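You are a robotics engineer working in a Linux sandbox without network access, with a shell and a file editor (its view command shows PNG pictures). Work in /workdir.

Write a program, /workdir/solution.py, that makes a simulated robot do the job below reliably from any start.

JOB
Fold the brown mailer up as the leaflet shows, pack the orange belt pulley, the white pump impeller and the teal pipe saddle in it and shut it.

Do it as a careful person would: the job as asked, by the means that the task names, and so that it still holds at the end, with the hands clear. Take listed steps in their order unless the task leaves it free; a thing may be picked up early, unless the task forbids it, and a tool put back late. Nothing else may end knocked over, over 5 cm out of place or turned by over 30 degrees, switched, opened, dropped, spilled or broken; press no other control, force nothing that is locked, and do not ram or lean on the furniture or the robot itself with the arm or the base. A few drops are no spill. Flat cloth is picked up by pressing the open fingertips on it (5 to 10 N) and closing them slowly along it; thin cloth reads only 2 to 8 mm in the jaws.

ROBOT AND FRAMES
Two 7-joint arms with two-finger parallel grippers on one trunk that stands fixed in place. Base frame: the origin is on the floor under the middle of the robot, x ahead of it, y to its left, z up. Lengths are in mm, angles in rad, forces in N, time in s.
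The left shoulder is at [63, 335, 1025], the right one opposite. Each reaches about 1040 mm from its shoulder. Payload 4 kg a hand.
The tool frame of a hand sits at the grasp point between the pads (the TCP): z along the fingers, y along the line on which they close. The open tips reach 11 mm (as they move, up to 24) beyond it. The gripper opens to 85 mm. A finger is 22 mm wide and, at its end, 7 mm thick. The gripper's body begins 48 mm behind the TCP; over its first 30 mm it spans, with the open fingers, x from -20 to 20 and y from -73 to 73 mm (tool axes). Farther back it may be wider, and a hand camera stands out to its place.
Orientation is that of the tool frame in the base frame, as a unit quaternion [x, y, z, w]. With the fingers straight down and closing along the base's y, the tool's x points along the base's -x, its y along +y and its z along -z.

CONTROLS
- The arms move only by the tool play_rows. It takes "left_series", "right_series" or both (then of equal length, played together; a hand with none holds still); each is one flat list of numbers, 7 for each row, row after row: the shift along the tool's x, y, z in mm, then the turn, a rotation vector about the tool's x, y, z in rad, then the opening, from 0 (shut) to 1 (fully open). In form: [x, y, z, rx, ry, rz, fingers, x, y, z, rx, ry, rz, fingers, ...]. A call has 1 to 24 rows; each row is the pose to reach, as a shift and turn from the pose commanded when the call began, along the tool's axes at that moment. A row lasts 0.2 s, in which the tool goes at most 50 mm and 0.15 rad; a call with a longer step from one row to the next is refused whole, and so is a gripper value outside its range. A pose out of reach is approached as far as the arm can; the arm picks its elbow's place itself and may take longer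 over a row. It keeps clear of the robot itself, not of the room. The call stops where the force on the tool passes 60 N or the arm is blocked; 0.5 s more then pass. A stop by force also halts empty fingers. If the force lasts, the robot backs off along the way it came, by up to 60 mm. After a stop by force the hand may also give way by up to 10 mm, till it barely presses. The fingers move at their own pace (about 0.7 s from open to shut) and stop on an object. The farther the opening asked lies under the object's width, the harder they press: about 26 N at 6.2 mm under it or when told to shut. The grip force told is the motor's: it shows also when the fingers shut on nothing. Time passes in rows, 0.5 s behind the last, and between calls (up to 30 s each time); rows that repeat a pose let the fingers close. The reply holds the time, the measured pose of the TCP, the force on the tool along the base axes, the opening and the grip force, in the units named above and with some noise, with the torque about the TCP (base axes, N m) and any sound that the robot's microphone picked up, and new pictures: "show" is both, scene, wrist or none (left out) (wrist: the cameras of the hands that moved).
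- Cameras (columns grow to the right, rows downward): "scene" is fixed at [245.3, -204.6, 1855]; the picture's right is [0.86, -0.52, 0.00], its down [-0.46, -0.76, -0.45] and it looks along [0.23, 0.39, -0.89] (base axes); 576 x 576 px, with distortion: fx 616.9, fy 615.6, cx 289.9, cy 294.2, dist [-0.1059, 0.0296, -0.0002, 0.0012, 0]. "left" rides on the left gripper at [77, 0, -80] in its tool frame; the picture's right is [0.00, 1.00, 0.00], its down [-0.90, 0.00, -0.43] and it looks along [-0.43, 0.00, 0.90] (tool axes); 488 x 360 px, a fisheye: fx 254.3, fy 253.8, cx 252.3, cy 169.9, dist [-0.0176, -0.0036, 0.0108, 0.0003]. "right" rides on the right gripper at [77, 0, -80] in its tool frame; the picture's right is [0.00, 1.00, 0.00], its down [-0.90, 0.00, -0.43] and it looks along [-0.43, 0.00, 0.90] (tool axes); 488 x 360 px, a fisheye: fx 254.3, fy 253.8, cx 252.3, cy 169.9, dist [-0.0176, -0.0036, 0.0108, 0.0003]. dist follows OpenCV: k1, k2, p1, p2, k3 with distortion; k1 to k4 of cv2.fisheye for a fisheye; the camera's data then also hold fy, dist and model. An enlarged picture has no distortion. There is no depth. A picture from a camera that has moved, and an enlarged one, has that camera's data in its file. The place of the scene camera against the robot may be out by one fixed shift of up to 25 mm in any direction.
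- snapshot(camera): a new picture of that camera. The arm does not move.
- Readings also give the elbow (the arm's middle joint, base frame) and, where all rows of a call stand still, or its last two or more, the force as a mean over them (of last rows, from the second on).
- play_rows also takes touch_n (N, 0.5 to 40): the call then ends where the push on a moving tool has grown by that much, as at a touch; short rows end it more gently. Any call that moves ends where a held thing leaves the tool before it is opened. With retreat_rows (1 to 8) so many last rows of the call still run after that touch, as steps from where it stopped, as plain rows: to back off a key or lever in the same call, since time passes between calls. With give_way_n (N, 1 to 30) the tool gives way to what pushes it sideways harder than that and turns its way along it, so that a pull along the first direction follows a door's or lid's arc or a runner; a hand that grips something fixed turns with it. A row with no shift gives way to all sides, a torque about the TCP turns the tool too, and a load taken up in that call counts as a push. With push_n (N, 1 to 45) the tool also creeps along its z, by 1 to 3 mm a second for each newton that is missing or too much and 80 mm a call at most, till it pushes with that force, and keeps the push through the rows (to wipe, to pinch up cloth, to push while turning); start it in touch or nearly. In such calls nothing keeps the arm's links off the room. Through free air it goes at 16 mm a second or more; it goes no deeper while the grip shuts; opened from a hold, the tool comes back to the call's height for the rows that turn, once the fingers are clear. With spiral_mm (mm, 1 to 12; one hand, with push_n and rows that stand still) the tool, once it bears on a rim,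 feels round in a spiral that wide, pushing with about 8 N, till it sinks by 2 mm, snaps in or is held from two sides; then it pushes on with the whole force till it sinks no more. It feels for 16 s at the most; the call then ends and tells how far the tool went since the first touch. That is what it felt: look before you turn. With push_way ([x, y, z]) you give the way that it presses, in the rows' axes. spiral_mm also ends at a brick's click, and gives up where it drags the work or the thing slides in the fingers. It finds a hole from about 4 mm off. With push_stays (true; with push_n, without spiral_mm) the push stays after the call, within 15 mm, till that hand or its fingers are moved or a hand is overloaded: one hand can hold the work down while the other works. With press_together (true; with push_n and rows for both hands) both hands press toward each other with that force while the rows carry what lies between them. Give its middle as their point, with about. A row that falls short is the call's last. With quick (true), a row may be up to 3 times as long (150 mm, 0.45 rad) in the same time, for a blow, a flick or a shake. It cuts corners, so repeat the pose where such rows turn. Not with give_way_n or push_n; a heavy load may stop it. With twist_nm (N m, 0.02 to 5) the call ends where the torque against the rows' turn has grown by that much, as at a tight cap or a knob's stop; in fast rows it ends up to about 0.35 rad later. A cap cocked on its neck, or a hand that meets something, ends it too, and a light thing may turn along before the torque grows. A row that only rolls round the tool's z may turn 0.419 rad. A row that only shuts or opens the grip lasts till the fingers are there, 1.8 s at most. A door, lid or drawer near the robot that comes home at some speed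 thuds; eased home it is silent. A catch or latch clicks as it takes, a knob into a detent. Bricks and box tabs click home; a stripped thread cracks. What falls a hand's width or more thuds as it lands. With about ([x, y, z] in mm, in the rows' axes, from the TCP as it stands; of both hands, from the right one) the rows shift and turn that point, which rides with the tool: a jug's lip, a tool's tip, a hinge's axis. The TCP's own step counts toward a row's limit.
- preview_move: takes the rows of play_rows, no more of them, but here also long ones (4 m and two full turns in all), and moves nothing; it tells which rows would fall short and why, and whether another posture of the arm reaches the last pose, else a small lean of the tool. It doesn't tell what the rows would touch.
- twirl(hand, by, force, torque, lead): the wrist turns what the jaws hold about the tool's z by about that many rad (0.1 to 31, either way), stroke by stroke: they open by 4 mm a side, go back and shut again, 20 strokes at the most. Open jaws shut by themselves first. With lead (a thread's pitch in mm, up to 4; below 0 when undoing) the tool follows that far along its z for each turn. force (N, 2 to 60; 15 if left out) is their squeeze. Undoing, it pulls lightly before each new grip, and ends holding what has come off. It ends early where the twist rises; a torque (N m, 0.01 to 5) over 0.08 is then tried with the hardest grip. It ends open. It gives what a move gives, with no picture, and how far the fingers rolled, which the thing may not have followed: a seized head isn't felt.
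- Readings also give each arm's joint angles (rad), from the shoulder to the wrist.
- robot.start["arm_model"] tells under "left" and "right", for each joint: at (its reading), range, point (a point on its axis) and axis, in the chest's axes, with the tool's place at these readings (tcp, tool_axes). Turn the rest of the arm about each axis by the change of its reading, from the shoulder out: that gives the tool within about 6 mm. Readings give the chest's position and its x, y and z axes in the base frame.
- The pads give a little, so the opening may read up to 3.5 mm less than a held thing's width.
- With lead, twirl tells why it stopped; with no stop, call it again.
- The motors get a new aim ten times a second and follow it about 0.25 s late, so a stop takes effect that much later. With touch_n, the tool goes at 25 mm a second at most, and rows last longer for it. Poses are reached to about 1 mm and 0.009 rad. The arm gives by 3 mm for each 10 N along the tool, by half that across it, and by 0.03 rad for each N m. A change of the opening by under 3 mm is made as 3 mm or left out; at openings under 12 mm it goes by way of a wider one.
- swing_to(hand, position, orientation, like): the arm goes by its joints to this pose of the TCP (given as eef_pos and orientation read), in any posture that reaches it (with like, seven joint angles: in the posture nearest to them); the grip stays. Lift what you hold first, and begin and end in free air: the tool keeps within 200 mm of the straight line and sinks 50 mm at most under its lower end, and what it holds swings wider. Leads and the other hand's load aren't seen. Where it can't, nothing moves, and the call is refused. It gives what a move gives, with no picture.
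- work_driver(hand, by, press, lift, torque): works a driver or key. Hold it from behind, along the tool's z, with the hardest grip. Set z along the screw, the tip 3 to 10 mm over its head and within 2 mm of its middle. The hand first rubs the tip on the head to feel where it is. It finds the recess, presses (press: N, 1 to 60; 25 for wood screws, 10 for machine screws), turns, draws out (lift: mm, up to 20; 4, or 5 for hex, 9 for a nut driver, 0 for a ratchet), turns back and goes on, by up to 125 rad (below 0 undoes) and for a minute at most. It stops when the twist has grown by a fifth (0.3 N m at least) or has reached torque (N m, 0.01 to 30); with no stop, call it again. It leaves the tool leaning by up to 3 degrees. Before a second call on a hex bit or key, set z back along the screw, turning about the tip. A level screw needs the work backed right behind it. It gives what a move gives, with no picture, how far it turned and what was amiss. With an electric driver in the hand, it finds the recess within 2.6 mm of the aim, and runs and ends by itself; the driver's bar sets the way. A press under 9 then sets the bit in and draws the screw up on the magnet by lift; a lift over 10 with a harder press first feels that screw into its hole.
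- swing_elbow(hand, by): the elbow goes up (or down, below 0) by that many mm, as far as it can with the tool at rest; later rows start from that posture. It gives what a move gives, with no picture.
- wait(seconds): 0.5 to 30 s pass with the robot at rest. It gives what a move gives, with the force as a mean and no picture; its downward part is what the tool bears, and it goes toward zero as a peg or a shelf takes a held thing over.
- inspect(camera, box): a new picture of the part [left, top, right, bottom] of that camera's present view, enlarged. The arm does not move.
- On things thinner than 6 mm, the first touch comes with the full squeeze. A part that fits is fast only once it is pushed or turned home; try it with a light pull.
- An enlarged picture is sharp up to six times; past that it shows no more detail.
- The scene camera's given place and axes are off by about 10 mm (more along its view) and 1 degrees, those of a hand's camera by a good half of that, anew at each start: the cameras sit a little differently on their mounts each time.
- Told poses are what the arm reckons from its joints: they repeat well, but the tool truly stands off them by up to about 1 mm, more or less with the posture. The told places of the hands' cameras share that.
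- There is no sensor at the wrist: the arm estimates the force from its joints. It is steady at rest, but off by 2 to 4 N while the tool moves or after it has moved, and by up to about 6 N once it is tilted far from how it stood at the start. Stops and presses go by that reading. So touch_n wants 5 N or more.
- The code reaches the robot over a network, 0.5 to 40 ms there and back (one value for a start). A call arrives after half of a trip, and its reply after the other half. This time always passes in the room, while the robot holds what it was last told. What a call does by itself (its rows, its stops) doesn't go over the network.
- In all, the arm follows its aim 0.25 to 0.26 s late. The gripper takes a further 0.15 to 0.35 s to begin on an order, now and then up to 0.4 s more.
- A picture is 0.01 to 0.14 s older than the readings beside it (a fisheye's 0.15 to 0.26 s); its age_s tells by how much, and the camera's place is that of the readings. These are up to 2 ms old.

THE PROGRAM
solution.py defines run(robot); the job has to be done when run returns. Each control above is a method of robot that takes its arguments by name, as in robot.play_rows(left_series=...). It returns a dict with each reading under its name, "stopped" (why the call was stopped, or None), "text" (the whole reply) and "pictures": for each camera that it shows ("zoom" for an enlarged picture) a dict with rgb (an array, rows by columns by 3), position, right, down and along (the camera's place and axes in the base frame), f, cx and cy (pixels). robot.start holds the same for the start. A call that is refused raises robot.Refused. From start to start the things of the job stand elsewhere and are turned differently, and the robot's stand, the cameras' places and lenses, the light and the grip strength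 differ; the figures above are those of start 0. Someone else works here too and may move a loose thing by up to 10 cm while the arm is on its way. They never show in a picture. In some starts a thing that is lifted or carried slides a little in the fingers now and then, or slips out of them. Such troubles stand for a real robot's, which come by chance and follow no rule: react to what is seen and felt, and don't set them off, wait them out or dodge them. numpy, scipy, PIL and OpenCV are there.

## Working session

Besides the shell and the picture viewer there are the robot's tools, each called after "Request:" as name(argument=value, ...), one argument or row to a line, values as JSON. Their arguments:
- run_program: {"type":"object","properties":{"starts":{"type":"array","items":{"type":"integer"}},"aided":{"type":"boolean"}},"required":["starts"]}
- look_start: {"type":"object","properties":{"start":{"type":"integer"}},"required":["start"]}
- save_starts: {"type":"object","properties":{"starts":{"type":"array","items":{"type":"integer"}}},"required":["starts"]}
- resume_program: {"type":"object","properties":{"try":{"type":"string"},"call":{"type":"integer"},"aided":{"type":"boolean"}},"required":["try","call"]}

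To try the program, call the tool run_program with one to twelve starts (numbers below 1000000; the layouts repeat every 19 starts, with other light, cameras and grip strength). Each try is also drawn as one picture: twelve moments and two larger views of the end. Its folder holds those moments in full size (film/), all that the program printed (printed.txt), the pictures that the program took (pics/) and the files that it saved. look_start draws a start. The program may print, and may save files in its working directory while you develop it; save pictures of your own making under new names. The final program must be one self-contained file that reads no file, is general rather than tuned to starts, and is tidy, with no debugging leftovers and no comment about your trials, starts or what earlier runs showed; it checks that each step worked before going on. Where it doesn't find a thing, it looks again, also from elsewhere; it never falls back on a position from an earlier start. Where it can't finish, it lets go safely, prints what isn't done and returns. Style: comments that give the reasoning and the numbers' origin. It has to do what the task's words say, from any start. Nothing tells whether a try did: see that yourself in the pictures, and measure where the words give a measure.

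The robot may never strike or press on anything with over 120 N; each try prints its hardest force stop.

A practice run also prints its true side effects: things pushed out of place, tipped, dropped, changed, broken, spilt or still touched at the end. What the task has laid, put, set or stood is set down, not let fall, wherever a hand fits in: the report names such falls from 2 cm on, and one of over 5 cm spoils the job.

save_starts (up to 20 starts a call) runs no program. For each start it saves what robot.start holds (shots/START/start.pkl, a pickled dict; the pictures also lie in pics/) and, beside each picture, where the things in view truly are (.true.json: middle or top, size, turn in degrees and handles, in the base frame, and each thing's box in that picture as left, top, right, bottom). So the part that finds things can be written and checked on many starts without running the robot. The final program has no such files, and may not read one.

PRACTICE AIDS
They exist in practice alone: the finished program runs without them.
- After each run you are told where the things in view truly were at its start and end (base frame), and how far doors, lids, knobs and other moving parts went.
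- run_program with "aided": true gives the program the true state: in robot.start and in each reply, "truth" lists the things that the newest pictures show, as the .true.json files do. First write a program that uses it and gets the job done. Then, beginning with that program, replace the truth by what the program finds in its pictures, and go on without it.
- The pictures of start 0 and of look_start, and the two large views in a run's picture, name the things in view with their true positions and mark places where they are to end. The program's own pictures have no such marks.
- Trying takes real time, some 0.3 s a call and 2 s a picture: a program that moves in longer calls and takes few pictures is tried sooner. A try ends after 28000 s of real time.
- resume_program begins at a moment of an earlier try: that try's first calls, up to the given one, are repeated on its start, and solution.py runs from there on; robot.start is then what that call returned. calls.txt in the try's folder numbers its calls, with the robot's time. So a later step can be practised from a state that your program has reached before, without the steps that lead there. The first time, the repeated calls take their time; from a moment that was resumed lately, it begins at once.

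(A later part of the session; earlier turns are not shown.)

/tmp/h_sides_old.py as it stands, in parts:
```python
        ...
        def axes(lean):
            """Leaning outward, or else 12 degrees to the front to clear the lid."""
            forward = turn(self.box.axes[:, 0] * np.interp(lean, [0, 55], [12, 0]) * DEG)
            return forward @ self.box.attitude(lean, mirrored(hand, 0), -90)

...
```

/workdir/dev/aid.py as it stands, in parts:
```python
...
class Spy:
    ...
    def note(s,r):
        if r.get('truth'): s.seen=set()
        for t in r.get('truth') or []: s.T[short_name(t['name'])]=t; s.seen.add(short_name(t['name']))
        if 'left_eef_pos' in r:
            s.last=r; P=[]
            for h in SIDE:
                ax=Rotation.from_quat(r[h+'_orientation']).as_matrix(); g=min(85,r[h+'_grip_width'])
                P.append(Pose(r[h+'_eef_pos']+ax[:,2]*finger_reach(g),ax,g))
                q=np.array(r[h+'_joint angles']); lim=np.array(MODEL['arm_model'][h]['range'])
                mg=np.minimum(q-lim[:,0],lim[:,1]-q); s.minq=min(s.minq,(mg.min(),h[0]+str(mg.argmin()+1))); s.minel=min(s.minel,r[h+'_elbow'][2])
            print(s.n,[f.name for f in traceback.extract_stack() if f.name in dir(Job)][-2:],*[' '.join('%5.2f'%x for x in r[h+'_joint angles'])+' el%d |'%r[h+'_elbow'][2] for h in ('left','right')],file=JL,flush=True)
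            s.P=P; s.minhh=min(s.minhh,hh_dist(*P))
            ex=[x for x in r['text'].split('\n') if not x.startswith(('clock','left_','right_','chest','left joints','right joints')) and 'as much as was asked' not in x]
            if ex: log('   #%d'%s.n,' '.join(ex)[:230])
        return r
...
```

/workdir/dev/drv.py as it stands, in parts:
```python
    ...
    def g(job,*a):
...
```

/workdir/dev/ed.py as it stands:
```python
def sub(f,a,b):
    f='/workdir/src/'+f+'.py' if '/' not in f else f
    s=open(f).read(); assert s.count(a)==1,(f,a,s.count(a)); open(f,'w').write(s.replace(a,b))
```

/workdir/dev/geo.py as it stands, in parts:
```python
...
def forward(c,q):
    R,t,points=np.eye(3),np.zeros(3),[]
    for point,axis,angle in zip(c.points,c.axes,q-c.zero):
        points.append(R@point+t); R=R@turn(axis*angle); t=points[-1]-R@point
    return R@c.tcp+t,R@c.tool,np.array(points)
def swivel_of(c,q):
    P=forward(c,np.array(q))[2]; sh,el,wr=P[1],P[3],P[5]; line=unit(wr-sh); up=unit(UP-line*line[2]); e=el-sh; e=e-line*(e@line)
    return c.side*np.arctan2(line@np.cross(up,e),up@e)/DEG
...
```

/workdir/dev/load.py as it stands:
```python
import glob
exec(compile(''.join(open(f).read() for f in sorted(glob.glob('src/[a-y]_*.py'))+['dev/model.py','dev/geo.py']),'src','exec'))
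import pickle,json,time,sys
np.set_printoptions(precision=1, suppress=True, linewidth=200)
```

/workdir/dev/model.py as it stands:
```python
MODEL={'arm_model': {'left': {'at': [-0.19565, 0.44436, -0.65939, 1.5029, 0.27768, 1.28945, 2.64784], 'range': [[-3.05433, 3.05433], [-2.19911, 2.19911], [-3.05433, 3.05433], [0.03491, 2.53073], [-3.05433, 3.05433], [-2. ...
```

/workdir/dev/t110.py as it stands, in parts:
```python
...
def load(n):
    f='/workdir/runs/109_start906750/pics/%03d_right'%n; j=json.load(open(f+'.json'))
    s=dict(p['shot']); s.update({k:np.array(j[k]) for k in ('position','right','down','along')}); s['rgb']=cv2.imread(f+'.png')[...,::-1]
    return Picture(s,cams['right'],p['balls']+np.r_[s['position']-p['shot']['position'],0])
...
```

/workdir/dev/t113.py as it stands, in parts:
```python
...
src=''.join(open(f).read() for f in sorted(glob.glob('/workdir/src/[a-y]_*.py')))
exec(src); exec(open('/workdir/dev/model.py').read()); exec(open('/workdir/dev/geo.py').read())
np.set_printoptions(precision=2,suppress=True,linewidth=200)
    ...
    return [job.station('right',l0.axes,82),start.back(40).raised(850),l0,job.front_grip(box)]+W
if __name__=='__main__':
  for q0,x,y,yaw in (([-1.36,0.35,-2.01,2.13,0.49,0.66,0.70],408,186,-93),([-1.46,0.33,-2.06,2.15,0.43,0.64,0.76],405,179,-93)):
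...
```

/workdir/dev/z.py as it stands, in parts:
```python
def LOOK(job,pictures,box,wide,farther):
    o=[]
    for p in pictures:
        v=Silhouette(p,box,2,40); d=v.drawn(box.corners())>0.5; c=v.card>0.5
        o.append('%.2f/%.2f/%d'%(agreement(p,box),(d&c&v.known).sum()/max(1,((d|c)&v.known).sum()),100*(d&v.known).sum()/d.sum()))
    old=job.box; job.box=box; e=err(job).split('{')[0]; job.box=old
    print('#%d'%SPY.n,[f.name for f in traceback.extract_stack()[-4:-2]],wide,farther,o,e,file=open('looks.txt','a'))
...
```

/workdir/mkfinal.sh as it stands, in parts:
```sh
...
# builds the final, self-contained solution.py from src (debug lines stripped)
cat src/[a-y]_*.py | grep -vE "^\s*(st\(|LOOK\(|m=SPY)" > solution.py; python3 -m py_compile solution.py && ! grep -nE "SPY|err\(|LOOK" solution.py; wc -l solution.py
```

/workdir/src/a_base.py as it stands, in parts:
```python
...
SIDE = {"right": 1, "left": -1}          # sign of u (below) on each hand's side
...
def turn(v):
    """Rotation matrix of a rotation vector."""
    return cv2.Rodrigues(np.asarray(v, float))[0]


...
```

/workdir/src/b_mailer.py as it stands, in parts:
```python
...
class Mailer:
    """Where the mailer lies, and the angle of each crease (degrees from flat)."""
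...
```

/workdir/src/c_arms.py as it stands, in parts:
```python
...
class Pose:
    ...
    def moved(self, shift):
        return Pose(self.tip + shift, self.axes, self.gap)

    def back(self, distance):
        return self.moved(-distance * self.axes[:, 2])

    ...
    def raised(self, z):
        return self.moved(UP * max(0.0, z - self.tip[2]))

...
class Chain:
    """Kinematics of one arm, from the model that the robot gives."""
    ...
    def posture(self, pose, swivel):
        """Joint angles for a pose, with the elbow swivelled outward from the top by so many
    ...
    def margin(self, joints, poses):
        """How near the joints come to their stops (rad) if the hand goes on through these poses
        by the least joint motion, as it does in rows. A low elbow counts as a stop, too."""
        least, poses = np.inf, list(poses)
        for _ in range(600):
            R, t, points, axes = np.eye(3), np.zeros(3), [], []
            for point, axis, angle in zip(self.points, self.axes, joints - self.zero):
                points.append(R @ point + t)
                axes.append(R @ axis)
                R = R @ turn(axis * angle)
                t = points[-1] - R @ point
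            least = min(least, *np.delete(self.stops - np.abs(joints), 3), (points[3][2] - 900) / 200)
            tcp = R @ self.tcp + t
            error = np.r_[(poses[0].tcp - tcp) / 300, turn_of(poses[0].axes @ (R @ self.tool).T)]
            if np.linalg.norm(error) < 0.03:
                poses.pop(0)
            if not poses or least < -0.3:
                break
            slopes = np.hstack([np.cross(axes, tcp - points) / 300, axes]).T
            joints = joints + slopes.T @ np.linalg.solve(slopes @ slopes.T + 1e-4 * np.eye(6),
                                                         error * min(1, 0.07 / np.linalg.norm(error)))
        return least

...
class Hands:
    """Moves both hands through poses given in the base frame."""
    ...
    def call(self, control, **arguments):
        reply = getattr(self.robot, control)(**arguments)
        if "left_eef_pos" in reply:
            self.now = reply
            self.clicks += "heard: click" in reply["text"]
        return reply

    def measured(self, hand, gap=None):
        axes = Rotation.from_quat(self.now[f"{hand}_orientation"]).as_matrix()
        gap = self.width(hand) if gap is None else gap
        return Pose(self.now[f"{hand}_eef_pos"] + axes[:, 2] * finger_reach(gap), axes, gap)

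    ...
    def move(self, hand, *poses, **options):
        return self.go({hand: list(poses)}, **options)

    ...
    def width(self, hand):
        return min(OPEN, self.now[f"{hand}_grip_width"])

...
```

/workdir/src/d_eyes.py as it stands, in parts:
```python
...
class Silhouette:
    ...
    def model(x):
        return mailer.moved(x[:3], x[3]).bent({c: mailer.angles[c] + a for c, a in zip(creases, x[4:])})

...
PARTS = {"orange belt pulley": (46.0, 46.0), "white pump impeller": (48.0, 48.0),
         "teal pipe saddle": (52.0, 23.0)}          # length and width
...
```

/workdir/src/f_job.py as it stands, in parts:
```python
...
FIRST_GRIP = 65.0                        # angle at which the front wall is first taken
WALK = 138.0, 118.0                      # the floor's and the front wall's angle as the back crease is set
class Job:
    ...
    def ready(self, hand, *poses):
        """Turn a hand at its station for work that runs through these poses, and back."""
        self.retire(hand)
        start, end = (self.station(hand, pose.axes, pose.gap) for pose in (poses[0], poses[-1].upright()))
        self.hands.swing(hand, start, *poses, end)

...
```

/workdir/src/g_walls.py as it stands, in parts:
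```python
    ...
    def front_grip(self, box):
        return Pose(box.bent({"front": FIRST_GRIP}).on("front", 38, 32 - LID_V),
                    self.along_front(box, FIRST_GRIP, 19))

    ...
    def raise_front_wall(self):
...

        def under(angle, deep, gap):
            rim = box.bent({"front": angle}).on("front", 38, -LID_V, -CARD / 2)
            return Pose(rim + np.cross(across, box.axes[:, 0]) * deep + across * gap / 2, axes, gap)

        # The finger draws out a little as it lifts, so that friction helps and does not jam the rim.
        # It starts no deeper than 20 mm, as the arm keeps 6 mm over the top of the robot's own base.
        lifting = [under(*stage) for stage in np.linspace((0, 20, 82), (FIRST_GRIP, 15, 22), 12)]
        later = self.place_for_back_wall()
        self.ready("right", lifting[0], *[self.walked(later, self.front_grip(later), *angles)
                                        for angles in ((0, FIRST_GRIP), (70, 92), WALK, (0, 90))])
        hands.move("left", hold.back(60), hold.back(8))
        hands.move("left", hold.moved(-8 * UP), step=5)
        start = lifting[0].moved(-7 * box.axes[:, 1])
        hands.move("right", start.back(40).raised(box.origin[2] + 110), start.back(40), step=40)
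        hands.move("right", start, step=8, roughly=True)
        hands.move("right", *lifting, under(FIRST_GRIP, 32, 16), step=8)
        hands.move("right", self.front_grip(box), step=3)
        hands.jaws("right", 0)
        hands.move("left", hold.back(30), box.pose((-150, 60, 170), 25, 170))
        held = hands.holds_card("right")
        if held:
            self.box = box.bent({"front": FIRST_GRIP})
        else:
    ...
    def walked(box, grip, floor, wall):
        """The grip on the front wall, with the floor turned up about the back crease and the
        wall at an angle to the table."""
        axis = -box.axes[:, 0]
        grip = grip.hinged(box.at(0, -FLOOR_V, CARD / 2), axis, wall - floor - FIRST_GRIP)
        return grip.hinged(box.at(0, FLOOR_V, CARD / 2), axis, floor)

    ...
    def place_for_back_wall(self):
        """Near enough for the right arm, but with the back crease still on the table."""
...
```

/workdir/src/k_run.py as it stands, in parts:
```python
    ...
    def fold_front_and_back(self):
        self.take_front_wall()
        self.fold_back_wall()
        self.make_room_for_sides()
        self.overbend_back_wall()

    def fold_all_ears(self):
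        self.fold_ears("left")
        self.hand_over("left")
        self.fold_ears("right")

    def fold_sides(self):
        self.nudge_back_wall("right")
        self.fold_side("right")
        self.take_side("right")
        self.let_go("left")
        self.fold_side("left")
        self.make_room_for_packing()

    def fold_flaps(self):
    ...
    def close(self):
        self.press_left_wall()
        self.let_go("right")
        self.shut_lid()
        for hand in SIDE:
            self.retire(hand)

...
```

```bash
cd /workdir && cat > dev/fake.py <<'E'
"""kinematic stand-in for the robot: whole job without physics or vision"""
import os
os.environ['OMP_NUM_THREADS']=os.environ['OPENBLAS_NUM_THREADS']='1'
import glob,pickle,sys,traceback,re as _re,collections
SRC=os.environ.get('SRC','src')
src=''.join(open(f).read() for f in sorted(glob.glob('/workdir/%s/[a-y]_*.py'%SRC)))
src='\n'.join(l for l in src.split('\n') if not _re.match(r"\s*(st\(|LOOK\(|m=SPY)",l))
exec(compile(src,'src','exec')); exec(open('/workdir/dev/model.py').read()); exec(open('/workdir/dev/geo.py').read())
cv2.setNumThreads(1)
np.set_printoptions(precision=2,suppress=True,linewidth=200)
def unplain(x):
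    if isinstance(x,tuple) and len(x)==2 and isinstance(x[0],str) and x[0][:1]=='@':
        c=globals()[x[0][1:]]; o=c.__new__(c); o.__dict__.update({k:unplain(v) for k,v in x[1].items()}); return o
    if isinstance(x,dict): return {k:unplain(v) for k,v in x.items()}
    if isinstance(x,list): return [unplain(v) for v in x]
    return x
LIM=np.array(MODEL['arm_model']['right']['range'])
def cr(a,b): return np.stack([a[:,1]*b[:,2]-a[:,2]*b[:,1],a[:,2]*b[:,0]-a[:,0]*b[:,2],a[:,0]*b[:,1]-a[:,1]*b[:,0]],1)
def fk(c,q):
    R,t,pts,axs=np.eye(3),np.zeros(3),[],[]
    for point,axis,angle in zip(c.points,c.axes,q-c.zero):
        pts.append(R@point+t); axs.append(R@axis); R=R@turn(axis*angle); t=pts[-1]-R@point
    return R@c.tcp+t,R@c.tool,np.array(pts),np.array(axs)
def mast(pts):
    f=np.linspace(pts[3],pts[5],9); return np.hypot(f[:,0],f[:,1]).min()
def ik(c,q,tcp,axes,note=None):
    for _ in range(60):
        p,R,pts,axs=fk(c,q); e=np.r_[(tcp-p)/300,cv2.Rodrigues(axes@R.T)[0].ravel()]
        if note: note(q,pts)
        if np.abs(e).max()<4e-3: return q,True
        J=np.hstack([cr(axs,p-pts)/300,axs]).T; e*=min(1,0.05/np.linalg.norm(e))
        for _ in range(3):
            d=J.T@np.linalg.solve(J@J.T+1e-4*np.eye(6),e); out=(q+d<LIM[:,0])|(q+d>LIM[:,1])
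            if not out.any(): break
            J=J*~out
        q=np.clip(q+d,LIM[:,0],LIM[:,1])
    return q,np.abs(e).max()<0.015
class Kin:
    class Refused(Exception): pass
    def __init__(s,aim,rng):
        s.c={h:Chain(MODEL,h) for h in SIDE}; s.q={}; s.cmd={}; s.g={}; s.rec={}; s.rng=rng; s.n=41; s.trace=[]
        for h in SIDE:
            s.q[h],_=ik(s.c[h],s.c[h].posture(aim[h],25),aim[h].tcp,aim[h].axes); s.cmd[h]=aim[h].tcp,aim[h].axes; s.g[h]=aim[h].gap
        s.start={**MODEL,**s.reply()}
    def where(s):
        f=sys._getframe(); names=[]
        while f:
            if f.f_code.co_name in Job.__dict__ and f.f_code.co_filename=='src': names.append(f.f_code.co_name)
            f=f.f_back
        return '/'.join(names[::-1][1:4])
    def reply(s,text=''):
        r={'text':text,'stopped':None}; s.n+=1
        for h in SIDE:
            p,R,pts,_=fk(s.c[h],s.q[h]); r.update({h+'_eef_pos':p,h+'_orientation':Rotation.from_matrix(R).as_quat(),h+'_grip_width':s.g[h],h+'_elbow':pts[3],h+'_joint angles':s.q[h]})
        s.trace.append((s.where(),s.q['left'],s.q['right']))
        return r
    def noter(s,h):
        key=(s.where(),h[0])
        def note(q,pts):
            v=np.r_[np.minimum(q-LIM[:,0],LIM[:,1]-q),q[1],mast(pts),pts[3][2]]
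            s.rec[key]=np.minimum(s.rec.get(key,v),v)
        return note
    def play_rows(s,left_series=None,right_series=None,**o):
        S={h:np.reshape(x,(-1,7)) for h,x in (('left',left_series),('right',right_series)) if x}; base=dict(s.cmd); N={h:s.noter(h) for h in S}
        for i in range(len(next(iter(S.values())))):
            for h,rows in S.items():
                r=rows[i]; s.cmd[h]=base[h][0]+base[h][1]@r[:3],base[h][1]@turn(r[3:6]); s.g[h]=r[6]*85
                s.q[h],ok=ik(s.c[h],s.q[h],*s.cmd[h],N[h])
                if not ok:
                    for k in SIDE: s.cmd[k]=fk(s.c[k],s.q[k])[:2]
                    s.rec[(s.where()+' SHORT',h[0])]=s.rec[(s.where(),h[0])]
                    return s.reply('%s hand out of reach row %d %s'%(h,i+1,s.q[h]))
        return s.reply()
    def swing_to(s,hand,position,orientation,like):
        s.q[hand],ok=ik(s.c[hand],np.clip(like+s.rng.normal(0,0.03,7),LIM[:,0],LIM[:,1]),np.array(position),Rotation.from_quat(orientation).as_matrix())
        s.cmd[hand]=fk(s.c[hand],s.q[hand])[:2]; s.noter(hand)(s.q[hand],fk(s.c[hand],s.q[hand])[2])
        return s.reply()
    def wait(s,seconds): return s.reply()
Hands.holds_card=lambda *a:True
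Job.holds=lambda *a:True
Job.photo=lambda *a:None
search_angles=lambda p,box,c:box
_lock=Job.lock_side
def lock_side(s,h): _lock(s,h); return True
Job.lock_side=lock_side
def look(s,*h,creases=()):
    b=s.box; s.box=Mailer(b.origin+[*RNG.normal(0,2,2),0],b.yaw+RNG.normal(0,1),b.angles); return []
Job.look=look
def find_part(picture,name,near,radius,*a):
    return (np.array(TT[name]['centre'],float),TT[name]['yaw']) if not a else None
SW=[]
_swing=Hands.swing
def swing(s,hand,pose,*later):
    _swing(s,hand,pose,*later); c=s.chains[hand]; q=s.robot.q[hand]
    SW.append((s.robot.where(),hand[0],swivel_of(c,q),c.margin(q,[pose,*later])))
Hands.swing=swing
def trial(arg):
    global RNG,TT
    f,seed=arg; RNG=np.random.default_rng(seed); SW.clear()
    S=unplain(pickle.load(open(f,'rb'))); TT=S.pop('T'); robot=Kin(S.pop('aim'),RNG); job=Job(robot); job.__dict__.update({k:S[k] for k in ('box','room','edge')})
    why=''
    def pack(n): job.pack(n)
    try:
        job.fold_front_and_back(); job.fold_all_ears(); job.fold_sides()
        for n in PARTS: job.pack(n)
        job.fold_flaps(); job.close()
    except Trouble as e: why='%s @%s'%(e,robot.trace[-1][0])
    return f.split('/')[-2],seed,why,robot.rec,list(SW),robot.trace
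FILES={}
for f in sorted(glob.glob('/workdir/runs/*/state_41.pkl')):
    if int(f.split('/')[-2][:3])>=73: FILES[int(f.split('start')[1].split('/')[0])%19]=f
if __name__=='__main__':
    import multiprocessing as mp
    n=int(sys.argv[1]); R=mp.Pool(os.cpu_count()).map(trial,[(f,100*k+i) for k,f in FILES.items() for i in range(n)],1)
    pickle.dump(R,open('/tmp/fake_%s.pkl'%SRC,'wb'))
    print(len(R),'trials; layouts',sorted(FILES))
    for r in R:
        if r[2]: print(r[:3])
    A=collections.defaultdict(list)
    for r in R:
        for k,v in r[3].items(): A[k].append(v)
    for k,v in A.items():
        v=np.array(v); m=v.min(0); j=np.delete(v[:,:7],3,1).min(1)
        if j.min()<0.2 or m[7]<0.2 or m[8]<230 or 'SHORT' in k[0] or m[9]<1000:
            print('%-48s %s n%d stop<.2:%d q2<.2:%d'%(*k,len(v),(j<0.2).sum(),(v[:,7]<0.2).sum()),m[:7],'q2 %.2f mast %d el %d'%tuple(m[7:]))
E
nproc; time python3 dev/fake.py 2 2>&1 | tail -70
```

```text
2
36 trials; layouts [0, 1, 2, 3, 4, 5, 6, 7, 8, 9, 11, 12, 13, 14, 15, 16, 17, 18]
take_front_wall/bring_to_edge/ready              l n36 stop<.2:0 q2<.2:2 [1.76 1.45 1.73 0.58 2.51 0.39 1.7 ] q2 0.19 mast 347 el 1335
take_front_wall/bring_to_edge                    r n36 stop<.2:0 q2<.2:0 [1.99 0.93 1.67 0.46 2.13 0.4  0.63] q2 0.24 mast 223 el 1152
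take_front_wall/raise_front_wall/ready           r n36 stop<.2:0 q2<.2:4 [1.47 1.22 0.98 0.37 2.28 0.55 1.61] q2 0.14 mast 223 el 1263
take_front_wall/raise_front_wall                 r n36 stop<.2:6 q2<.2:32 [1.08 1.19 0.   0.17 0.84 1.17 0.63] q2 -0.99 mast 5 el 1251
fold_back_wall/carry                             r n36 stop<.2:6 q2<.2:15 [1.15 1.28 0.11 0.3  1.   1.19 0.7 ] q2 -0.82 mast 24 el 1281
fold_back_wall                                   r n36 stop<.2:12 q2<.2:15 [0.45 0.8  0.   0.3  1.   0.37 0.71] q2 -1.12 mast 28 el 1103
make_room_for_sides/carry                        r n36 stop<.2:12 q2<.2:15 [0.74 1.02 0.   0.54 1.85 1.14 1.32] q2 -0.83 mast 126 el 1189
overbend_back_wall/peek/ready                    l n36 stop<.2:2 q2<.2:0 [1.7  1.08 1.7  0.71 2.38 0.01 2.49] q2 0.42 mast 486 el 1214
overbend_back_wall/peek                          l n36 stop<.2:2 q2<.2:0 [1.71 1.2  1.9  0.71 2.94 0.01 2.56] q2 0.76 mast 616 el 1257
overbend_back_wall                               l n36 stop<.2:2 q2<.2:0 [1.71 0.65 1.91 0.4  2.68 0.01 2.56] q2 0.76 mast 563 el 1039
overbend_back_wall                               r n36 stop<.2:14 q2<.2:15 [0.7  1.02 0.   0.35 0.48 1.1  0.17] q2 -1.08 mast 4 el 1189
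fold_ears/peek/ready                             l n36 stop<.2:2 q2<.2:0 [1.76 0.65 1.93 0.4  2.62 0.   2.47] q2 0.44 mast 503 el 1039
fold_ears/peek                                   l n36 stop<.2:2 q2<.2:0 [1.73 1.21 1.91 0.74 2.96 0.   2.47] q2 0.74 mast 612 el 1260
hand_over/ready                                  l n36 stop<.2:2 q2<.2:0 [1.9  1.41 2.25 0.84 2.99 0.16 1.83] q2 0.56 mast 551 el 1324
hand_over                                        l n36 stop<.2:2 q2<.2:0 [1.83 1.41 2.18 0.29 2.86 0.16 1.54] q2 0.45 mast 506 el 1324
hand_over/let_go                                 r n36 stop<.2:13 q2<.2:15 [0.7  1.03 0.   0.81 2.09 1.01 1.42] q2 -0.79 mast 205 el 1192
hand_over/let_go/retire                          r n36 stop<.2:10 q2<.2:15 [0.43 1.19 0.08 0.82 2.2  0.49 1.45] q2 -0.59 mast 205 el 1253
fold_ears/peek/ready                             r n36 stop<.2:0 q2<.2:15 [0.43 1.55 0.33 0.68 2.43 0.49 1.45] q2 -0.32 mast 256 el 1364
fold_side/curl_side                              l n36 stop<.2:1 q2<.2:0 [1.76 0.84 2.11 0.29 1.83 0.46 0.1 ] q2 0.44 mast 348 el 1119
fold_side/curl_side                              r n36 stop<.2:0 q2<.2:0 [1.92 0.54 1.42 0.36 1.38 0.95 0.59] q2 0.70 mast 209 el 992
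fold_side/lock_side                              r n36 stop<.2:0 q2<.2:0 [1.93 0.64 1.5  0.4  1.15 0.7  0.64] q2 0.76 mast 210 el 1035
take_side/peek/ready                             r n36 stop<.2:0 q2<.2:0 [1.95 1.05 1.14 0.63 1.94 0.39 0.46] q2 0.30 mast 216 el 1200
take_side                                        r n36 stop<.2:0 q2<.2:0 [1.87 1.03 1.41 0.58 1.61 0.83 0.65] q2 0.48 mast 190 el 1196
let_go                                           l n36 stop<.2:36 q2<.2:1 [1.33 1.46 1.6  0.09 2.09 1.01 0.  ] q2 0.20 mast 142 el 1337
let_go/retire                                    l n36 stop<.2:36 q2<.2:27 [1.33 1.64 1.46 0.1  2.35 0.54 0.  ] q2 0.12 mast 142 el 1383
fold_side/curl_side/peek                         l n36 stop<.2:11 q2<.2:0 [1.77 1.21 2.11 0.68 2.21 0.   0.35] q2 0.38 mast 433 el 1261
fold_side/lock_side                              l n36 stop<.2:34 q2<.2:0 [1.75 0.96 1.97 0.17 1.83 0.46 0.  ] q2 0.21 mast 225 el 1164
make_room_for_packing                            l n36 stop<.2:35 q2<.2:9 [1.61 1.77 1.59 0.29 2.48 1.24 0.  ] q2 0.07 mast 218 el 1405
make_room_for_packing/retire                     l n36 stop<.2:34 q2<.2:20 [1.61 1.67 1.59 0.37 2.59 0.53 0.  ] q2 0.07 mast 218 el 1385
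make_room_for_packing/carry                      r n36 stop<.2:0 q2<.2:0 [1.92 1.2  2.18 0.67 1.62 0.95 1.62] q2 0.71 mast 213 el 1255
make_room_for_packing/let_go/retire              r n36 stop<.2:1 q2<.2:0 [2.16 1.49 1.56 0.65 1.86 0.47 0.16] q2 0.25 mast 242 el 1348
aim_at/sightings                                 r n36 stop<.2:1 q2<.2:0 [2.09 1.17 1.56 0.62 2.23 0.46 0.16] q2 0.28 mast 322 el 1244
aim_at                                           r n36 stop<.2:6 q2<.2:0 [1.99 0.8  1.39 0.03 1.5  0.03 0.63] q2 0.34 mast 358 el 1101
retire                                           r n36 stop<.2:4 q2<.2:0 [2.38 0.84 0.98 0.58 1.62 0.   0.13] q2 0.24 mast 327 el 1120
take_side                                        l n36 stop<.2:36 q2<.2:34 [1.51 1.61 1.82 0.09 2.11 0.62 0.  ] q2 0.14 mast 163 el 1375
bend_tuck/peek/ready                             r n36 stop<.2:4 q2<.2:0 [2.18 1.05 0.98 0.77 1.95 0.   0.13] q2 0.27 mast 370 el 1203
bend_tuck                                        r n36 stop<.2:0 q2<.2:0 [2.29 0.53 1.84 0.55 1.44 0.67 1.01] q2 0.46 mast 443 el 987
shut_lid                                         r n36 stop<.2:0 q2<.2:0 [1.67 1.15 2.45 0.32 2.03 0.28 0.36] q2 0.36 mast 128 el 1232
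real	2m32.730s
user	4m52.027s
sys	0m5.894s
```

```bash
cd /workdir && cp -r src src_bak111 && cp /tmp/fake_src.pkl /tmp/fake_old.pkl && python3 - <<'E'
exec(open('/workdir/dev/ed.py').read())
sub('c_arms','''        by the least joint motion, as it does in rows. A low elbow counts as a stop, too."""''','''        by the least joint motion, as it does in rows. A low elbow counts as a stop, too, and so does
        an upright upper arm: from there the shoulder may go over backward, with the elbow inward."""''')
sub('c_arms','''            least = min(least, *np.delete(self.stops - np.abs(joints), 3), (points[3][2] - 900) / 200)''','''            least = min(least, *np.delete(self.stops - np.abs(joints), 3), (points[3][2] - 900) / 200,
                        1.5 * joints[1])''')
E
cat > dev/fsw.py <<'E'
import pickle,sys,collections,numpy as np
def load(f):
    A=collections.defaultdict(list)
    for r in pickle.load(open(f,'rb')):
        seen=collections.Counter()
        for w,h,s,m in r[4]:
            seen[w,h]+=1; A[w,h,seen[w,h]].append((s,m))
    return A
a,b=load(sys.argv[1]),load(sys.argv[2])
opts=np.array([25,45,10,65,-5,85,-20,-35])
def d(v):
    v=np.array(v); c=collections.Counter(opts[np.abs(v[:,:1]-opts).argmin(1)].tolist()); return '%s m%.2f'%(dict(sorted(c.items())),v[:,1].min())
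for k in b: print('%-50s'%(k,),d(a[k]) if k in a else '','->',d(b[k]))
E
time python3 dev/fake.py 2 2>&1 | tail -50 | cut -c1-170; python3 dev/fsw.py /tmp/fake_old.pkl /tmp/fake_src.pkl
```

```text
36 trials; layouts [0, 1, 2, 3, 4, 5, 6, 7, 8, 9, 11, 12, 13, 14, 15, 16, 17, 18]
take_front_wall/bring_to_edge/ready              r n36 stop<.2:0 q2<.2:0 [1.7  1.59 1.39 0.78 2.45 0.51 1.66] q2 0.32 mast 195 el 1374
take_front_wall/bring_to_edge/ready              l n36 stop<.2:0 q2<.2:2 [1.76 1.45 1.73 0.58 2.51 0.39 1.7 ] q2 0.19 mast 347 el 1335
take_front_wall/bring_to_edge                    r n36 stop<.2:0 q2<.2:0 [1.46 0.88 1.39 0.46 2.04 0.36 1.03] q2 0.33 mast 76 el 1133
take_front_wall/raise_front_wall/ready           r n36 stop<.2:0 q2<.2:2 [1.79 1.22 0.91 0.37 2.   0.55 1.43] q2 0.19 mast 193 el 1263
take_front_wall/raise_front_wall                 r n36 stop<.2:0 q2<.2:1 [1.91 1.1  0.93 0.18 1.01 0.94 1.54] q2 0.18 mast 77 el 1221
fold_back_wall/carry                             r n36 stop<.2:0 q2<.2:0 [2.09 1.19 2.06 0.31 1.15 0.98 1.67] q2 0.76 mast 104 el 1252
fold_back_wall                                   r n36 stop<.2:0 q2<.2:0 [2.09 0.77 1.55 0.31 1.15 0.45 1.68] q2 0.62 mast 115 el 1092
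overbend_back_wall/peek/ready                    l n36 stop<.2:2 q2<.2:0 [1.7  1.08 1.7  0.71 2.38 0.01 2.49] q2 0.42 mast 486 el 1214
overbend_back_wall/peek                          l n36 stop<.2:2 q2<.2:0 [1.71 1.2  1.9  0.71 2.94 0.01 2.56] q2 0.76 mast 616 el 1257
overbend_back_wall                               l n36 stop<.2:2 q2<.2:0 [1.71 0.65 1.91 0.4  2.68 0.01 2.56] q2 0.76 mast 563 el 1039
overbend_back_wall                               r n36 stop<.2:0 q2<.2:0 [2.01 0.95 1.83 0.36 0.89 0.87 1.61] q2 0.73 mast 172 el 1164
fold_ears/peek/ready                             l n36 stop<.2:2 q2<.2:0 [1.76 0.65 1.93 0.4  2.62 0.   2.47] q2 0.44 mast 503 el 1039
fold_ears/peek                                   l n36 stop<.2:2 q2<.2:0 [1.73 1.21 1.91 0.74 2.96 0.   2.47] q2 0.74 mast 612 el 1260
hand_over/ready                                  l n36 stop<.2:2 q2<.2:0 [1.9  1.41 2.25 0.84 2.99 0.16 1.83] q2 0.56 mast 551 el 1324
hand_over                                        l n36 stop<.2:2 q2<.2:0 [1.83 1.41 2.18 0.29 2.86 0.16 1.54] q2 0.45 mast 506 el 1324
fold_side/curl_side                              l n36 stop<.2:1 q2<.2:0 [1.76 0.84 2.11 0.29 1.83 0.46 0.1 ] q2 0.44 mast 348 el 1119
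fold_side/curl_side                              r n36 stop<.2:0 q2<.2:0 [1.92 0.54 1.42 0.36 1.38 0.95 0.59] q2 0.70 mast 209 el 992
fold_side/lock_side                              r n36 stop<.2:0 q2<.2:0 [1.93 0.64 1.5  0.4  1.15 0.7  0.64] q2 0.76 mast 210 el 1035
take_side/peek/ready                             r n36 stop<.2:0 q2<.2:0 [1.95 1.05 1.14 0.63 1.94 0.39 0.46] q2 0.30 mast 216 el 1200
take_side                                        r n36 stop<.2:0 q2<.2:0 [1.87 1.03 1.41 0.58 1.61 0.83 0.65] q2 0.48 mast 190 el 1196
let_go                                           l n36 stop<.2:36 q2<.2:1 [1.33 1.46 1.6  0.09 2.09 1.01 0.  ] q2 0.20 mast 142 el 1337
let_go/retire                                    l n36 stop<.2:36 q2<.2:27 [1.33 1.64 1.46 0.1  2.35 0.54 0.  ] q2 0.12 mast 142 el 1383
fold_side/curl_side/peek                         l n36 stop<.2:11 q2<.2:0 [1.77 1.21 2.11 0.68 2.21 0.   0.35] q2 0.38 mast 433 el 1261
fold_side/lock_side                              l n36 stop<.2:34 q2<.2:0 [1.75 0.96 1.97 0.17 1.83 0.46 0.  ] q2 0.21 mast 225 el 1164
make_room_for_packing                            l n36 stop<.2:35 q2<.2:9 [1.61 1.77 1.59 0.29 2.48 1.24 0.  ] q2 0.07 mast 218 el 1405
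make_room_for_packing/retire                     l n36 stop<.2:34 q2<.2:20 [1.61 1.67 1.59 0.37 2.59 0.53 0.  ] q2 0.07 mast 218 el 1385
make_room_for_packing/carry                      r n36 stop<.2:0 q2<.2:0 [1.92 1.2  2.18 0.67 1.62 0.95 1.62] q2 0.71 mast 213 el 1255
make_room_for_packing/let_go/retire              r n36 stop<.2:1 q2<.2:0 [2.16 1.49 1.56 0.65 1.86 0.47 0.16] q2 0.25 mast 242 el 1348
aim_at/sightings                                 r n36 stop<.2:1 q2<.2:0 [2.09 1.17 1.56 0.62 2.23 0.46 0.16] q2 0.28 mast 322 el 1244
aim_at                                           r n36 stop<.2:6 q2<.2:0 [1.99 0.8  1.39 0.03 1.5  0.03 0.63] q2 0.34 mast 358 el 1101
retire                                           r n36 stop<.2:4 q2<.2:0 [2.14 0.84 0.98 0.56 1.62 0.   0.13] q2 0.27 mast 265 el 1120
take_side                                        l n36 stop<.2:36 q2<.2:34 [1.51 1.61 1.82 0.09 2.11 0.62 0.  ] q2 0.14 mast 163 el 1375
bend_tuck/peek/ready                             r n36 stop<.2:4 q2<.2:0 [2.18 1.05 0.98 0.77 1.95 0.   0.13] q2 0.27 mast 370 el 1203
bend_tuck                                        r n36 stop<.2:0 q2<.2:0 [2.26 0.51 1.83 0.55 1.44 0.71 1.01] q2 0.46 mast 443 el 982
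shut_lid                                         r n36 stop<.2:0 q2<.2:0 [1.42 1.15 1.96 0.32 1.86 0.28 0.57] q2 0.40 mast 48 el 1232
('take_front_wall/bring_to_edge/ready', 'r', 1)    {10: 2, 25: 34} m0.53 -> {-35: 2, 25: 26, 45: 8} m0.42
('take_front_wall/bring_to_edge/ready', 'l', 1)    {10: 2, 25: 34} m0.47 -> {10: 2, 25: 34} m0.47
('take_front_wall/raise_front_wall/ready', 'r', 1) {25: 22, 45: 14} m0.19 -> {45: 12, 65: 24} m0.34
('overbend_back_wall/peek/ready', 'l', 1)          {45: 36} m0.00 -> {45: 36} m0.00
('fold_ears/peek/ready', 'l', 1)                   {45: 36} m-0.00 -> {45: 36} m-0.00
('hand_over/ready', 'l', 1)                        {25: 36} m0.16 -> {25: 36} m0.16
('fold_ears/peek/ready', 'r', 1)                   {25: 36} m0.67 -> {25: 10, 45: 26} m0.46
('fold_side/curl_side/peek', 'r', 1)               {45: 2, 65: 6, 85: 28} m0.34 -> {45: 2, 65: 6, 85: 28} m0.34
('take_side/peek/ready', 'r', 1)                   {45: 3, 65: 9, 85: 24} m0.44 -> {45: 3, 65: 9, 85: 24} m0.44
('fold_side/curl_side/peek', 'l', 1)               {-20: 3, -5: 27, 10: 4, 25: 1, 45: 1} m-0.24 -> {-20: 3, -5: 27, 10: 4, 25: 1, 45: 1} m-0.24
('aim_at/sightings', 'r', 1)                       {25: 36} m0.89 -> {25: 36} m0.54
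('aim_at', 'r', 1)                                 {-5: 6, 10: 2, 25: 28} m0.12 -> {-5: 6, 10: 2, 25: 28} m0.12
('aim_at/sightings', 'r', 2)                       {25: 36} m0.89 -> {25: 36} m0.54
('aim_at', 'r', 2)                                 {-5: 6, 25: 30} m0.31 -> {-5: 6, 25: 30} m0.31
('aim_at/sightings', 'r', 3)                       {25: 36} m0.89 -> {25: 36} m0.54
('aim_at', 'r', 3)                                 {-5: 2, 10: 2, 25: 30, 85: 2} m0.03 -> {-5: 2, 10: 2, 25: 30, 85: 2} m0.03
('take_side/peek/ready', 'l', 1)                   {-5: 35, 10: 1} m0.15 -> {-5: 35, 10: 1} m0.15
('bend_tuck/peek/ready', 'r', 1)                   {10: 11, 25: 25} m0.43 -> {10: 5, 25: 31} m0.37
('fold_wing/peek/ready', 'r', 1)                   {25: 36} m0.67 -> {25: 36} m0.44
('take_side/peek/ready', 'r', 2)                   {65: 1, 85: 35} m0.44 -> {65: 1, 85: 35} m0.44
('fold_wing/peek/ready', 'l', 1)                   {25: 26, 45: 10} m0.38 -> {25: 26, 45: 10} m0.38
('press_left_wall/peek/ready', 'l', 1)             {25: 26, 45: 10} m0.41 -> {25: 26, 45: 10} m0.41
('shut_lid/peek/ready', 'r', 1)                    {-5: 36} m0.46 -> {-20: 35, -5: 1} m0.41
real	2m39.645s
user	5m0.625s
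sys	0m5.862s
```

```bash
cd /workdir && cat > dev/t114.py <<'E'
exec(open('dev/load.py').read())
c={h:Chain(MODEL,h) for h in SIDE}
P=forward(c['right'],np.array([-1.48,-0.69,-2.69,2.12,-1.00,-0.08,1.25]))
print('blocked: tcp',P[0],'\n',P[2])
out=[]
for f in sorted(glob.glob('/workdir/runs/*/joints.txt')):
    run=f.split('/')[-2]
    for line in open(f):
        m=re.match(r"(\d+) (\[.*?\]) (.*) el(\d+) \| (.*) el(\d+) \|",line)
        if not m or 'photo' in line: continue
        for h,g in (('left',3),('right',5)):
            q=np.array(m.group(g).split(),float); pts=forward(c[h],q)[2]
            F=np.linspace(pts[3],pts[5],21); d=np.hypot(F[:,0],F[:,1]); i=d.argmin()
            if d[i]<200: out.append((round(d[i]),run,m.group(1),m.group(2),h,F[i].round().tolist(),i))
out.sort(); seen=set()
for o in out:
    if (o[1],o[3]) in seen: continue
    seen.add((o[1],o[3])); print(o)
    if len(seen)>28: break
E
python3 dev/t114.py; ls runs/*/joints.txt | wc -l; ls runs/112_start901754/film runs/112_start901754/pics | head -40
```

```text
blocked: tcp [249.7 128.2 801.4] 
 [[  60.  -330.1  896.4]
 [  54.6 -330.6 1024.8]
 [  36.2 -197.8 1187.1]
 [  18.2  -62.8 1347.5]
 [  84.6   -0.3 1160.1]
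 [ 121.3   30.9 1065.7]
 [ 190.7   83.6  922.6]]
(59, '112_start901754', '73', "['fold_back_wall', 'carry']", 'right', [39.0, -44.0, 1291.0], np.int64(4))
(76, '110_start906750', '76', "['fold_back_wall']", 'right', [51.0, -56.0, 1321.0], np.int64(2))
(80, '096_start13', '74', "['fold_back_wall', 'carry']", 'right', [53.0, -59.0, 1324.0], np.int64(2))
(80, '096_start13', '75', "['fold_front_and_back', 'fold_back_wall']", 'right', [53.0, -59.0, 1324.0], np.int64(2))
(80, '110_start906750', '74', "['fold_back_wall', 'carry']", 'right', [54.0, -59.0, 1324.0], np.int64(2))
(87, '112_start901754', '65', "['take_front_wall', 'raise_front_wall']", 'right', [73.0, -48.0, 1337.0], np.int64(0))
(113, '096_start13', '95', "['fold_front_and_back', 'overbend_back_wall']", 'right', [108.0, -34.0, 1320.0], np.int64(0))
(113, '110_start906750', '95', "['overbend_back_wall']", 'right', [108.0, -34.0, 1320.0], np.int64(0))
(118, '110_start906750', '71', "['take_front_wall', 'raise_front_wall']", 'right', [102.0, -60.0, 1345.0], np.int64(0))
(120, '112_start745196', '73', "['fold_back_wall', 'carry']", 'right', [113.0, 41.0, 1061.0], np.int64(20))
(120, '112_start745196', '74', "['fold_back_wall']", 'right', [113.0, 41.0, 1061.0], np.int64(20))
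(121, '093_start834822', '74', "['fold_back_wall', 'carry']", 'right', [110.0, 51.0, 1060.0], np.int64(20))
(121, '093_start834822', '75', "['fold_front_and_back', 'fold_back_wall']", 'right', [110.0, 51.0, 1060.0], np.int64(20))
(123, '096_start13', '70', "['take_front_wall', 'raise_front_wall']", 'right', [107.0, -61.0, 1345.0], np.int64(0))
(127, '096_start834822', '74', "['fold_back_wall', 'carry']", 'right', [115.0, 53.0, 1059.0], np.int64(20))
(127, '096_start834822', '75', "['fold_front_and_back', 'fold_back_wall']", 'right', [115.0, 53.0, 1059.0], np.int64(20))
(127, '098_start794618', '74', "['fold_back_wall', 'carry']", 'right', [115.0, 55.0, 1061.0], np.int64(20))
(127, '098_start794618', '75', "['fold_front_and_back', 'fold_back_wall']", 'right', [115.0, 55.0, 1061.0], np.int64(20))
(135, '104_start794618', '386', "['shut_lid']", 'right', [129.0, -40.0, 1321.0], np.int64(0))
(138, '098_start794618', '375', "['close', 'shut_lid']", 'right', [132.0, -40.0, 1322.0], np.int64(0))
(138, '102_start794618', '379', "['shut_lid']", 'right', [132.0, -40.0, 1322.0], np.int64(0))
(138, '107_start794618', '391', "['shut_lid']", 'right', [131.0, -43.0, 1325.0], np.int64(0))
(138, '108_start794618', '464', "['shut_lid']", 'right', [131.0, -43.0, 1325.0], np.int64(0))
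(141, '096_start13', '375', "['close', 'shut_lid']", 'right', [134.0, -41.0, 1322.0], np.int64(0))
(141, '096_start834822', '374', "['close', 'shut_lid']", 'right', [133.0, -47.0, 1327.0], np.int64(0))
(148, '093_start834822', '92', "['fold_front_and_back', 'overbend_back_wall']", 'right', [146.0, -26.0, 1294.0], np.int64(1))
(174, '096_start834822', '92', "['fold_front_and_back', 'overbend_back_wall']", 'right', [173.0, 16.0, 1177.0], np.int64(9))
(175, '096_start834822', '340', "['fold_flaps', 'let_go']", 'left', [62.0, 164.0, 1412.0], np.int64(0))
(177, '093_start834822', '66', "['take_front_wall', 'raise_front_wall']", 'right', [170.0, 49.0, 1047.0], np.int64(20))
14
runs/112_start901754/film:
00_0s.png
01_20s.png
02_35s.png
03_52s.png
04_63s.png
05_82s.png
06_94s.png
07_106s.png
08_118s.png
09_135s.png
10_154s.png
11_163s.png

runs/112_start901754/pics:
000_left.json
000_left.png
000_right.json
000_right.png
000_scene.json
000_scene.png
008_right.json
008_right.png
010_left.json
010_left.png
018_right.json
018_right.png
023_right.json
023_right.png
028_right.json
028_right.png
036_left.json
036_left.png
041_left.json
041_left.png
046_left.json
046_left.png
065_right.json
065_right.png
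067_left.json
```

```bash
cd /workdir && python3 - <<'E'
exec(open('/workdir/dev/ed.py').read())
sub('c_arms','''        by the least joint motion, as it does in rows. A low elbow counts as a stop, too, and so does
        an upright upper arm: from there the shoulder may go over backward, with the elbow inward."""''','''        by the least joint motion, as it does in rows. These count as stops, too: an elbow that is low
        or near the robot's mast, and an upright upper arm, from where the shoulder may go over backward."""''')
sub('c_arms','''            least = min(least, *np.delete(self.stops - np.abs(joints), 3), (points[3][2] - 900) / 200,
                        1.5 * joints[1])''','''            least = min(least, *np.delete(self.stops - np.abs(joints), 3), (points[3][2] - 900) / 200,
                        (np.hypot(*points[3][:2]) - 80) / 120, 1.5 * joints[1])''')
sub('g_walls','''        later = self.place_for_back_wall()
        self.ready("right", lifting[0], *[self.walked(later, self.front_grip(later), *angles)
                                        for angles in ((0, FIRST_GRIP), (70, 92), WALK, (0, 90))])
''','''        start, later = lifting[0].moved(-7 * box.axes[:, 1]), self.place_for_back_wall()
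        above = start.back(40).raised(box.origin[2] + 110)
        self.ready("right", above, start, *[self.walked(later, self.front_grip(later), *angles)
                                            for angles in ((0, FIRST_GRIP), (70, 92), WALK, (0, 90))])
''')
sub('g_walls','''        start = lifting[0].moved(-7 * box.axes[:, 1])
        hands.move("right", start.back(40).raised(box.origin[2] + 110), start.back(40), step=40)
''','''        hands.move("right", above, start.back(40), step=40)
''')
E
sed -i 's/def mast(pts):/def mast(pts):\n    return np.hypot(*pts[3][:2])\ndef mast0(pts):/; s/m\[8\]<230/m[8]<180/' dev/fake.py
time python3 dev/fake.py 2 2>&1 | tail -50 | cut -c1-170; python3 dev/fsw.py /tmp/fake_old.pkl /tmp/fake_src.pkl
```

```text
36 trials; layouts [0, 1, 2, 3, 4, 5, 6, 7, 8, 9, 11, 12, 13, 14, 15, 16, 17, 18]
take_front_wall/bring_to_edge/ready              l n36 stop<.2:0 q2<.2:2 [1.76 1.45 1.73 0.58 2.51 0.39 1.7 ] q2 0.19 mast 403 el 1335
overbend_back_wall/peek/ready                    l n36 stop<.2:2 q2<.2:0 [1.7  1.08 1.7  0.71 2.38 0.01 2.49] q2 0.42 mast 486 el 1214
overbend_back_wall/peek                          l n36 stop<.2:2 q2<.2:0 [1.71 1.2  1.9  0.71 2.94 0.01 2.56] q2 0.76 mast 616 el 1257
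overbend_back_wall                               l n36 stop<.2:2 q2<.2:0 [1.71 0.65 1.91 0.4  2.68 0.01 2.56] q2 0.76 mast 563 el 1039
fold_ears/peek/ready                             l n36 stop<.2:2 q2<.2:0 [1.76 0.65 1.93 0.4  2.62 0.   2.47] q2 0.44 mast 503 el 1039
fold_ears/peek                                   l n36 stop<.2:2 q2<.2:0 [1.73 1.21 1.91 0.74 2.96 0.   2.47] q2 0.74 mast 612 el 1260
hand_over/ready                                  l n36 stop<.2:2 q2<.2:0 [1.9  1.41 2.25 0.84 2.99 0.16 1.83] q2 0.56 mast 551 el 1324
hand_over                                        l n36 stop<.2:2 q2<.2:0 [1.83 1.41 2.18 0.29 2.86 0.16 1.54] q2 0.45 mast 506 el 1324
fold_side/curl_side                              l n36 stop<.2:1 q2<.2:0 [1.76 0.84 2.11 0.29 1.83 0.46 0.1 ] q2 0.44 mast 348 el 1119
fold_side/curl_side                              r n36 stop<.2:0 q2<.2:0 [1.92 0.54 1.42 0.36 1.38 0.95 0.59] q2 0.70 mast 209 el 992
let_go                                           l n36 stop<.2:36 q2<.2:1 [1.33 1.46 1.6  0.09 2.09 1.01 0.  ] q2 0.20 mast 142 el 1337
let_go/retire                                    l n36 stop<.2:36 q2<.2:27 [1.33 1.64 1.46 0.1  2.35 0.54 0.  ] q2 0.12 mast 142 el 1383
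fold_side/curl_side/peek                         l n36 stop<.2:11 q2<.2:0 [1.77 1.21 2.11 0.68 2.21 0.   0.35] q2 0.38 mast 433 el 1261
fold_side/lock_side                              l n36 stop<.2:34 q2<.2:0 [1.75 0.96 1.97 0.17 1.83 0.46 0.  ] q2 0.21 mast 225 el 1164
make_room_for_packing                            l n36 stop<.2:35 q2<.2:9 [1.61 1.77 1.59 0.29 2.48 1.24 0.  ] q2 0.07 mast 218 el 1405
make_room_for_packing/retire                     l n36 stop<.2:34 q2<.2:20 [1.61 1.67 1.59 0.37 2.59 0.53 0.  ] q2 0.07 mast 218 el 1385
make_room_for_packing/let_go/retire              r n36 stop<.2:1 q2<.2:0 [2.16 1.49 1.56 0.65 1.86 0.47 0.16] q2 0.25 mast 259 el 1348
aim_at/sightings                                 r n36 stop<.2:1 q2<.2:0 [2.09 1.17 1.56 0.62 2.23 0.46 0.16] q2 0.28 mast 322 el 1244
aim_at                                           r n36 stop<.2:6 q2<.2:0 [1.99 0.8  1.39 0.03 1.5  0.03 0.63] q2 0.34 mast 389 el 1101
retire                                           r n36 stop<.2:4 q2<.2:0 [2.38 0.84 0.98 0.58 1.62 0.   0.13] q2 0.24 mast 327 el 1120
take_side                                        l n36 stop<.2:36 q2<.2:34 [1.51 1.61 1.82 0.09 2.11 0.62 0.  ] q2 0.14 mast 163 el 1375
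bend_tuck/peek/ready                             r n36 stop<.2:4 q2<.2:0 [2.18 1.05 0.98 0.77 1.95 0.   0.13] q2 0.27 mast 370 el 1203
bend_tuck                                        r n36 stop<.2:0 q2<.2:0 [2.26 0.51 1.83 0.55 1.44 0.71 1.01] q2 0.46 mast 443 el 982
shut_lid                                         r n36 stop<.2:0 q2<.2:0 [1.67 1.15 2.45 0.32 2.03 0.28 0.36] q2 0.36 mast 128 el 1232
('take_front_wall/bring_to_edge/ready', 'r', 1)    {10: 2, 25: 34} m0.53 -> {25: 28, 45: 8} m0.43
('take_front_wall/bring_to_edge/ready', 'l', 1)    {10: 2, 25: 34} m0.47 -> {10: 2, 25: 34} m0.47
('take_front_wall/raise_front_wall/ready', 'r', 1) {25: 22, 45: 14} m0.19 -> {45: 8, 65: 20, 85: 8} m0.33
('overbend_back_wall/peek/ready', 'l', 1)          {45: 36} m0.00 -> {45: 36} m0.00
('fold_ears/peek/ready', 'l', 1)                   {45: 36} m-0.00 -> {45: 36} m-0.00
('hand_over/ready', 'l', 1)                        {25: 36} m0.16 -> {25: 36} m0.16
('fold_ears/peek/ready', 'r', 1)                   {25: 36} m0.67 -> {25: 10, 45: 26} m0.46
('fold_side/curl_side/peek', 'r', 1)               {45: 2, 65: 6, 85: 28} m0.34 -> {45: 2, 65: 6, 85: 28} m0.34
('take_side/peek/ready', 'r', 1)                   {45: 3, 65: 9, 85: 24} m0.44 -> {45: 3, 65: 9, 85: 24} m0.44
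('fold_side/curl_side/peek', 'l', 1)               {-20: 3, -5: 27, 10: 4, 25: 1, 45: 1} m-0.24 -> {-20: 3, -5: 27, 10: 4, 25: 1, 45: 1} m-0.24
('aim_at/sightings', 'r', 1)                       {25: 36} m0.89 -> {25: 36} m0.54
('aim_at', 'r', 1)                                 {-5: 6, 10: 2, 25: 28} m0.12 -> {-5: 6, 10: 2, 25: 28} m0.12
('aim_at/sightings', 'r', 2)                       {25: 36} m0.89 -> {25: 36} m0.54
('aim_at', 'r', 2)                                 {-5: 6, 25: 30} m0.31 -> {-5: 6, 25: 30} m0.31
('aim_at/sightings', 'r', 3)                       {25: 36} m0.89 -> {25: 36} m0.54
('aim_at', 'r', 3)                                 {-5: 2, 10: 2, 25: 30, 85: 2} m0.03 -> {-5: 2, 10: 2, 25: 30, 85: 2} m0.03
('take_side/peek/ready', 'l', 1)                   {-5: 35, 10: 1} m0.15 -> {-5: 35, 10: 1} m0.15
('bend_tuck/peek/ready', 'r', 1)                   {10: 11, 25: 25} m0.43 -> {10: 5, 25: 31} m0.37
('fold_wing/peek/ready', 'r', 1)                   {25: 36} m0.67 -> {25: 36} m0.44
('take_side/peek/ready', 'r', 2)                   {65: 1, 85: 35} m0.44 -> {65: 1, 85: 35} m0.44
('fold_wing/peek/ready', 'l', 1)                   {25: 26, 45: 10} m0.38 -> {25: 26, 45: 10} m0.38
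('press_left_wall/peek/ready', 'l', 1)             {25: 26, 45: 10} m0.41 -> {25: 26, 45: 10} m0.41
('shut_lid/peek/ready', 'r', 1)                    {-5: 36} m0.46 -> {-5: 36} m0.31
real	2m41.102s
user	5m7.246s
sys	0m6.252s
```

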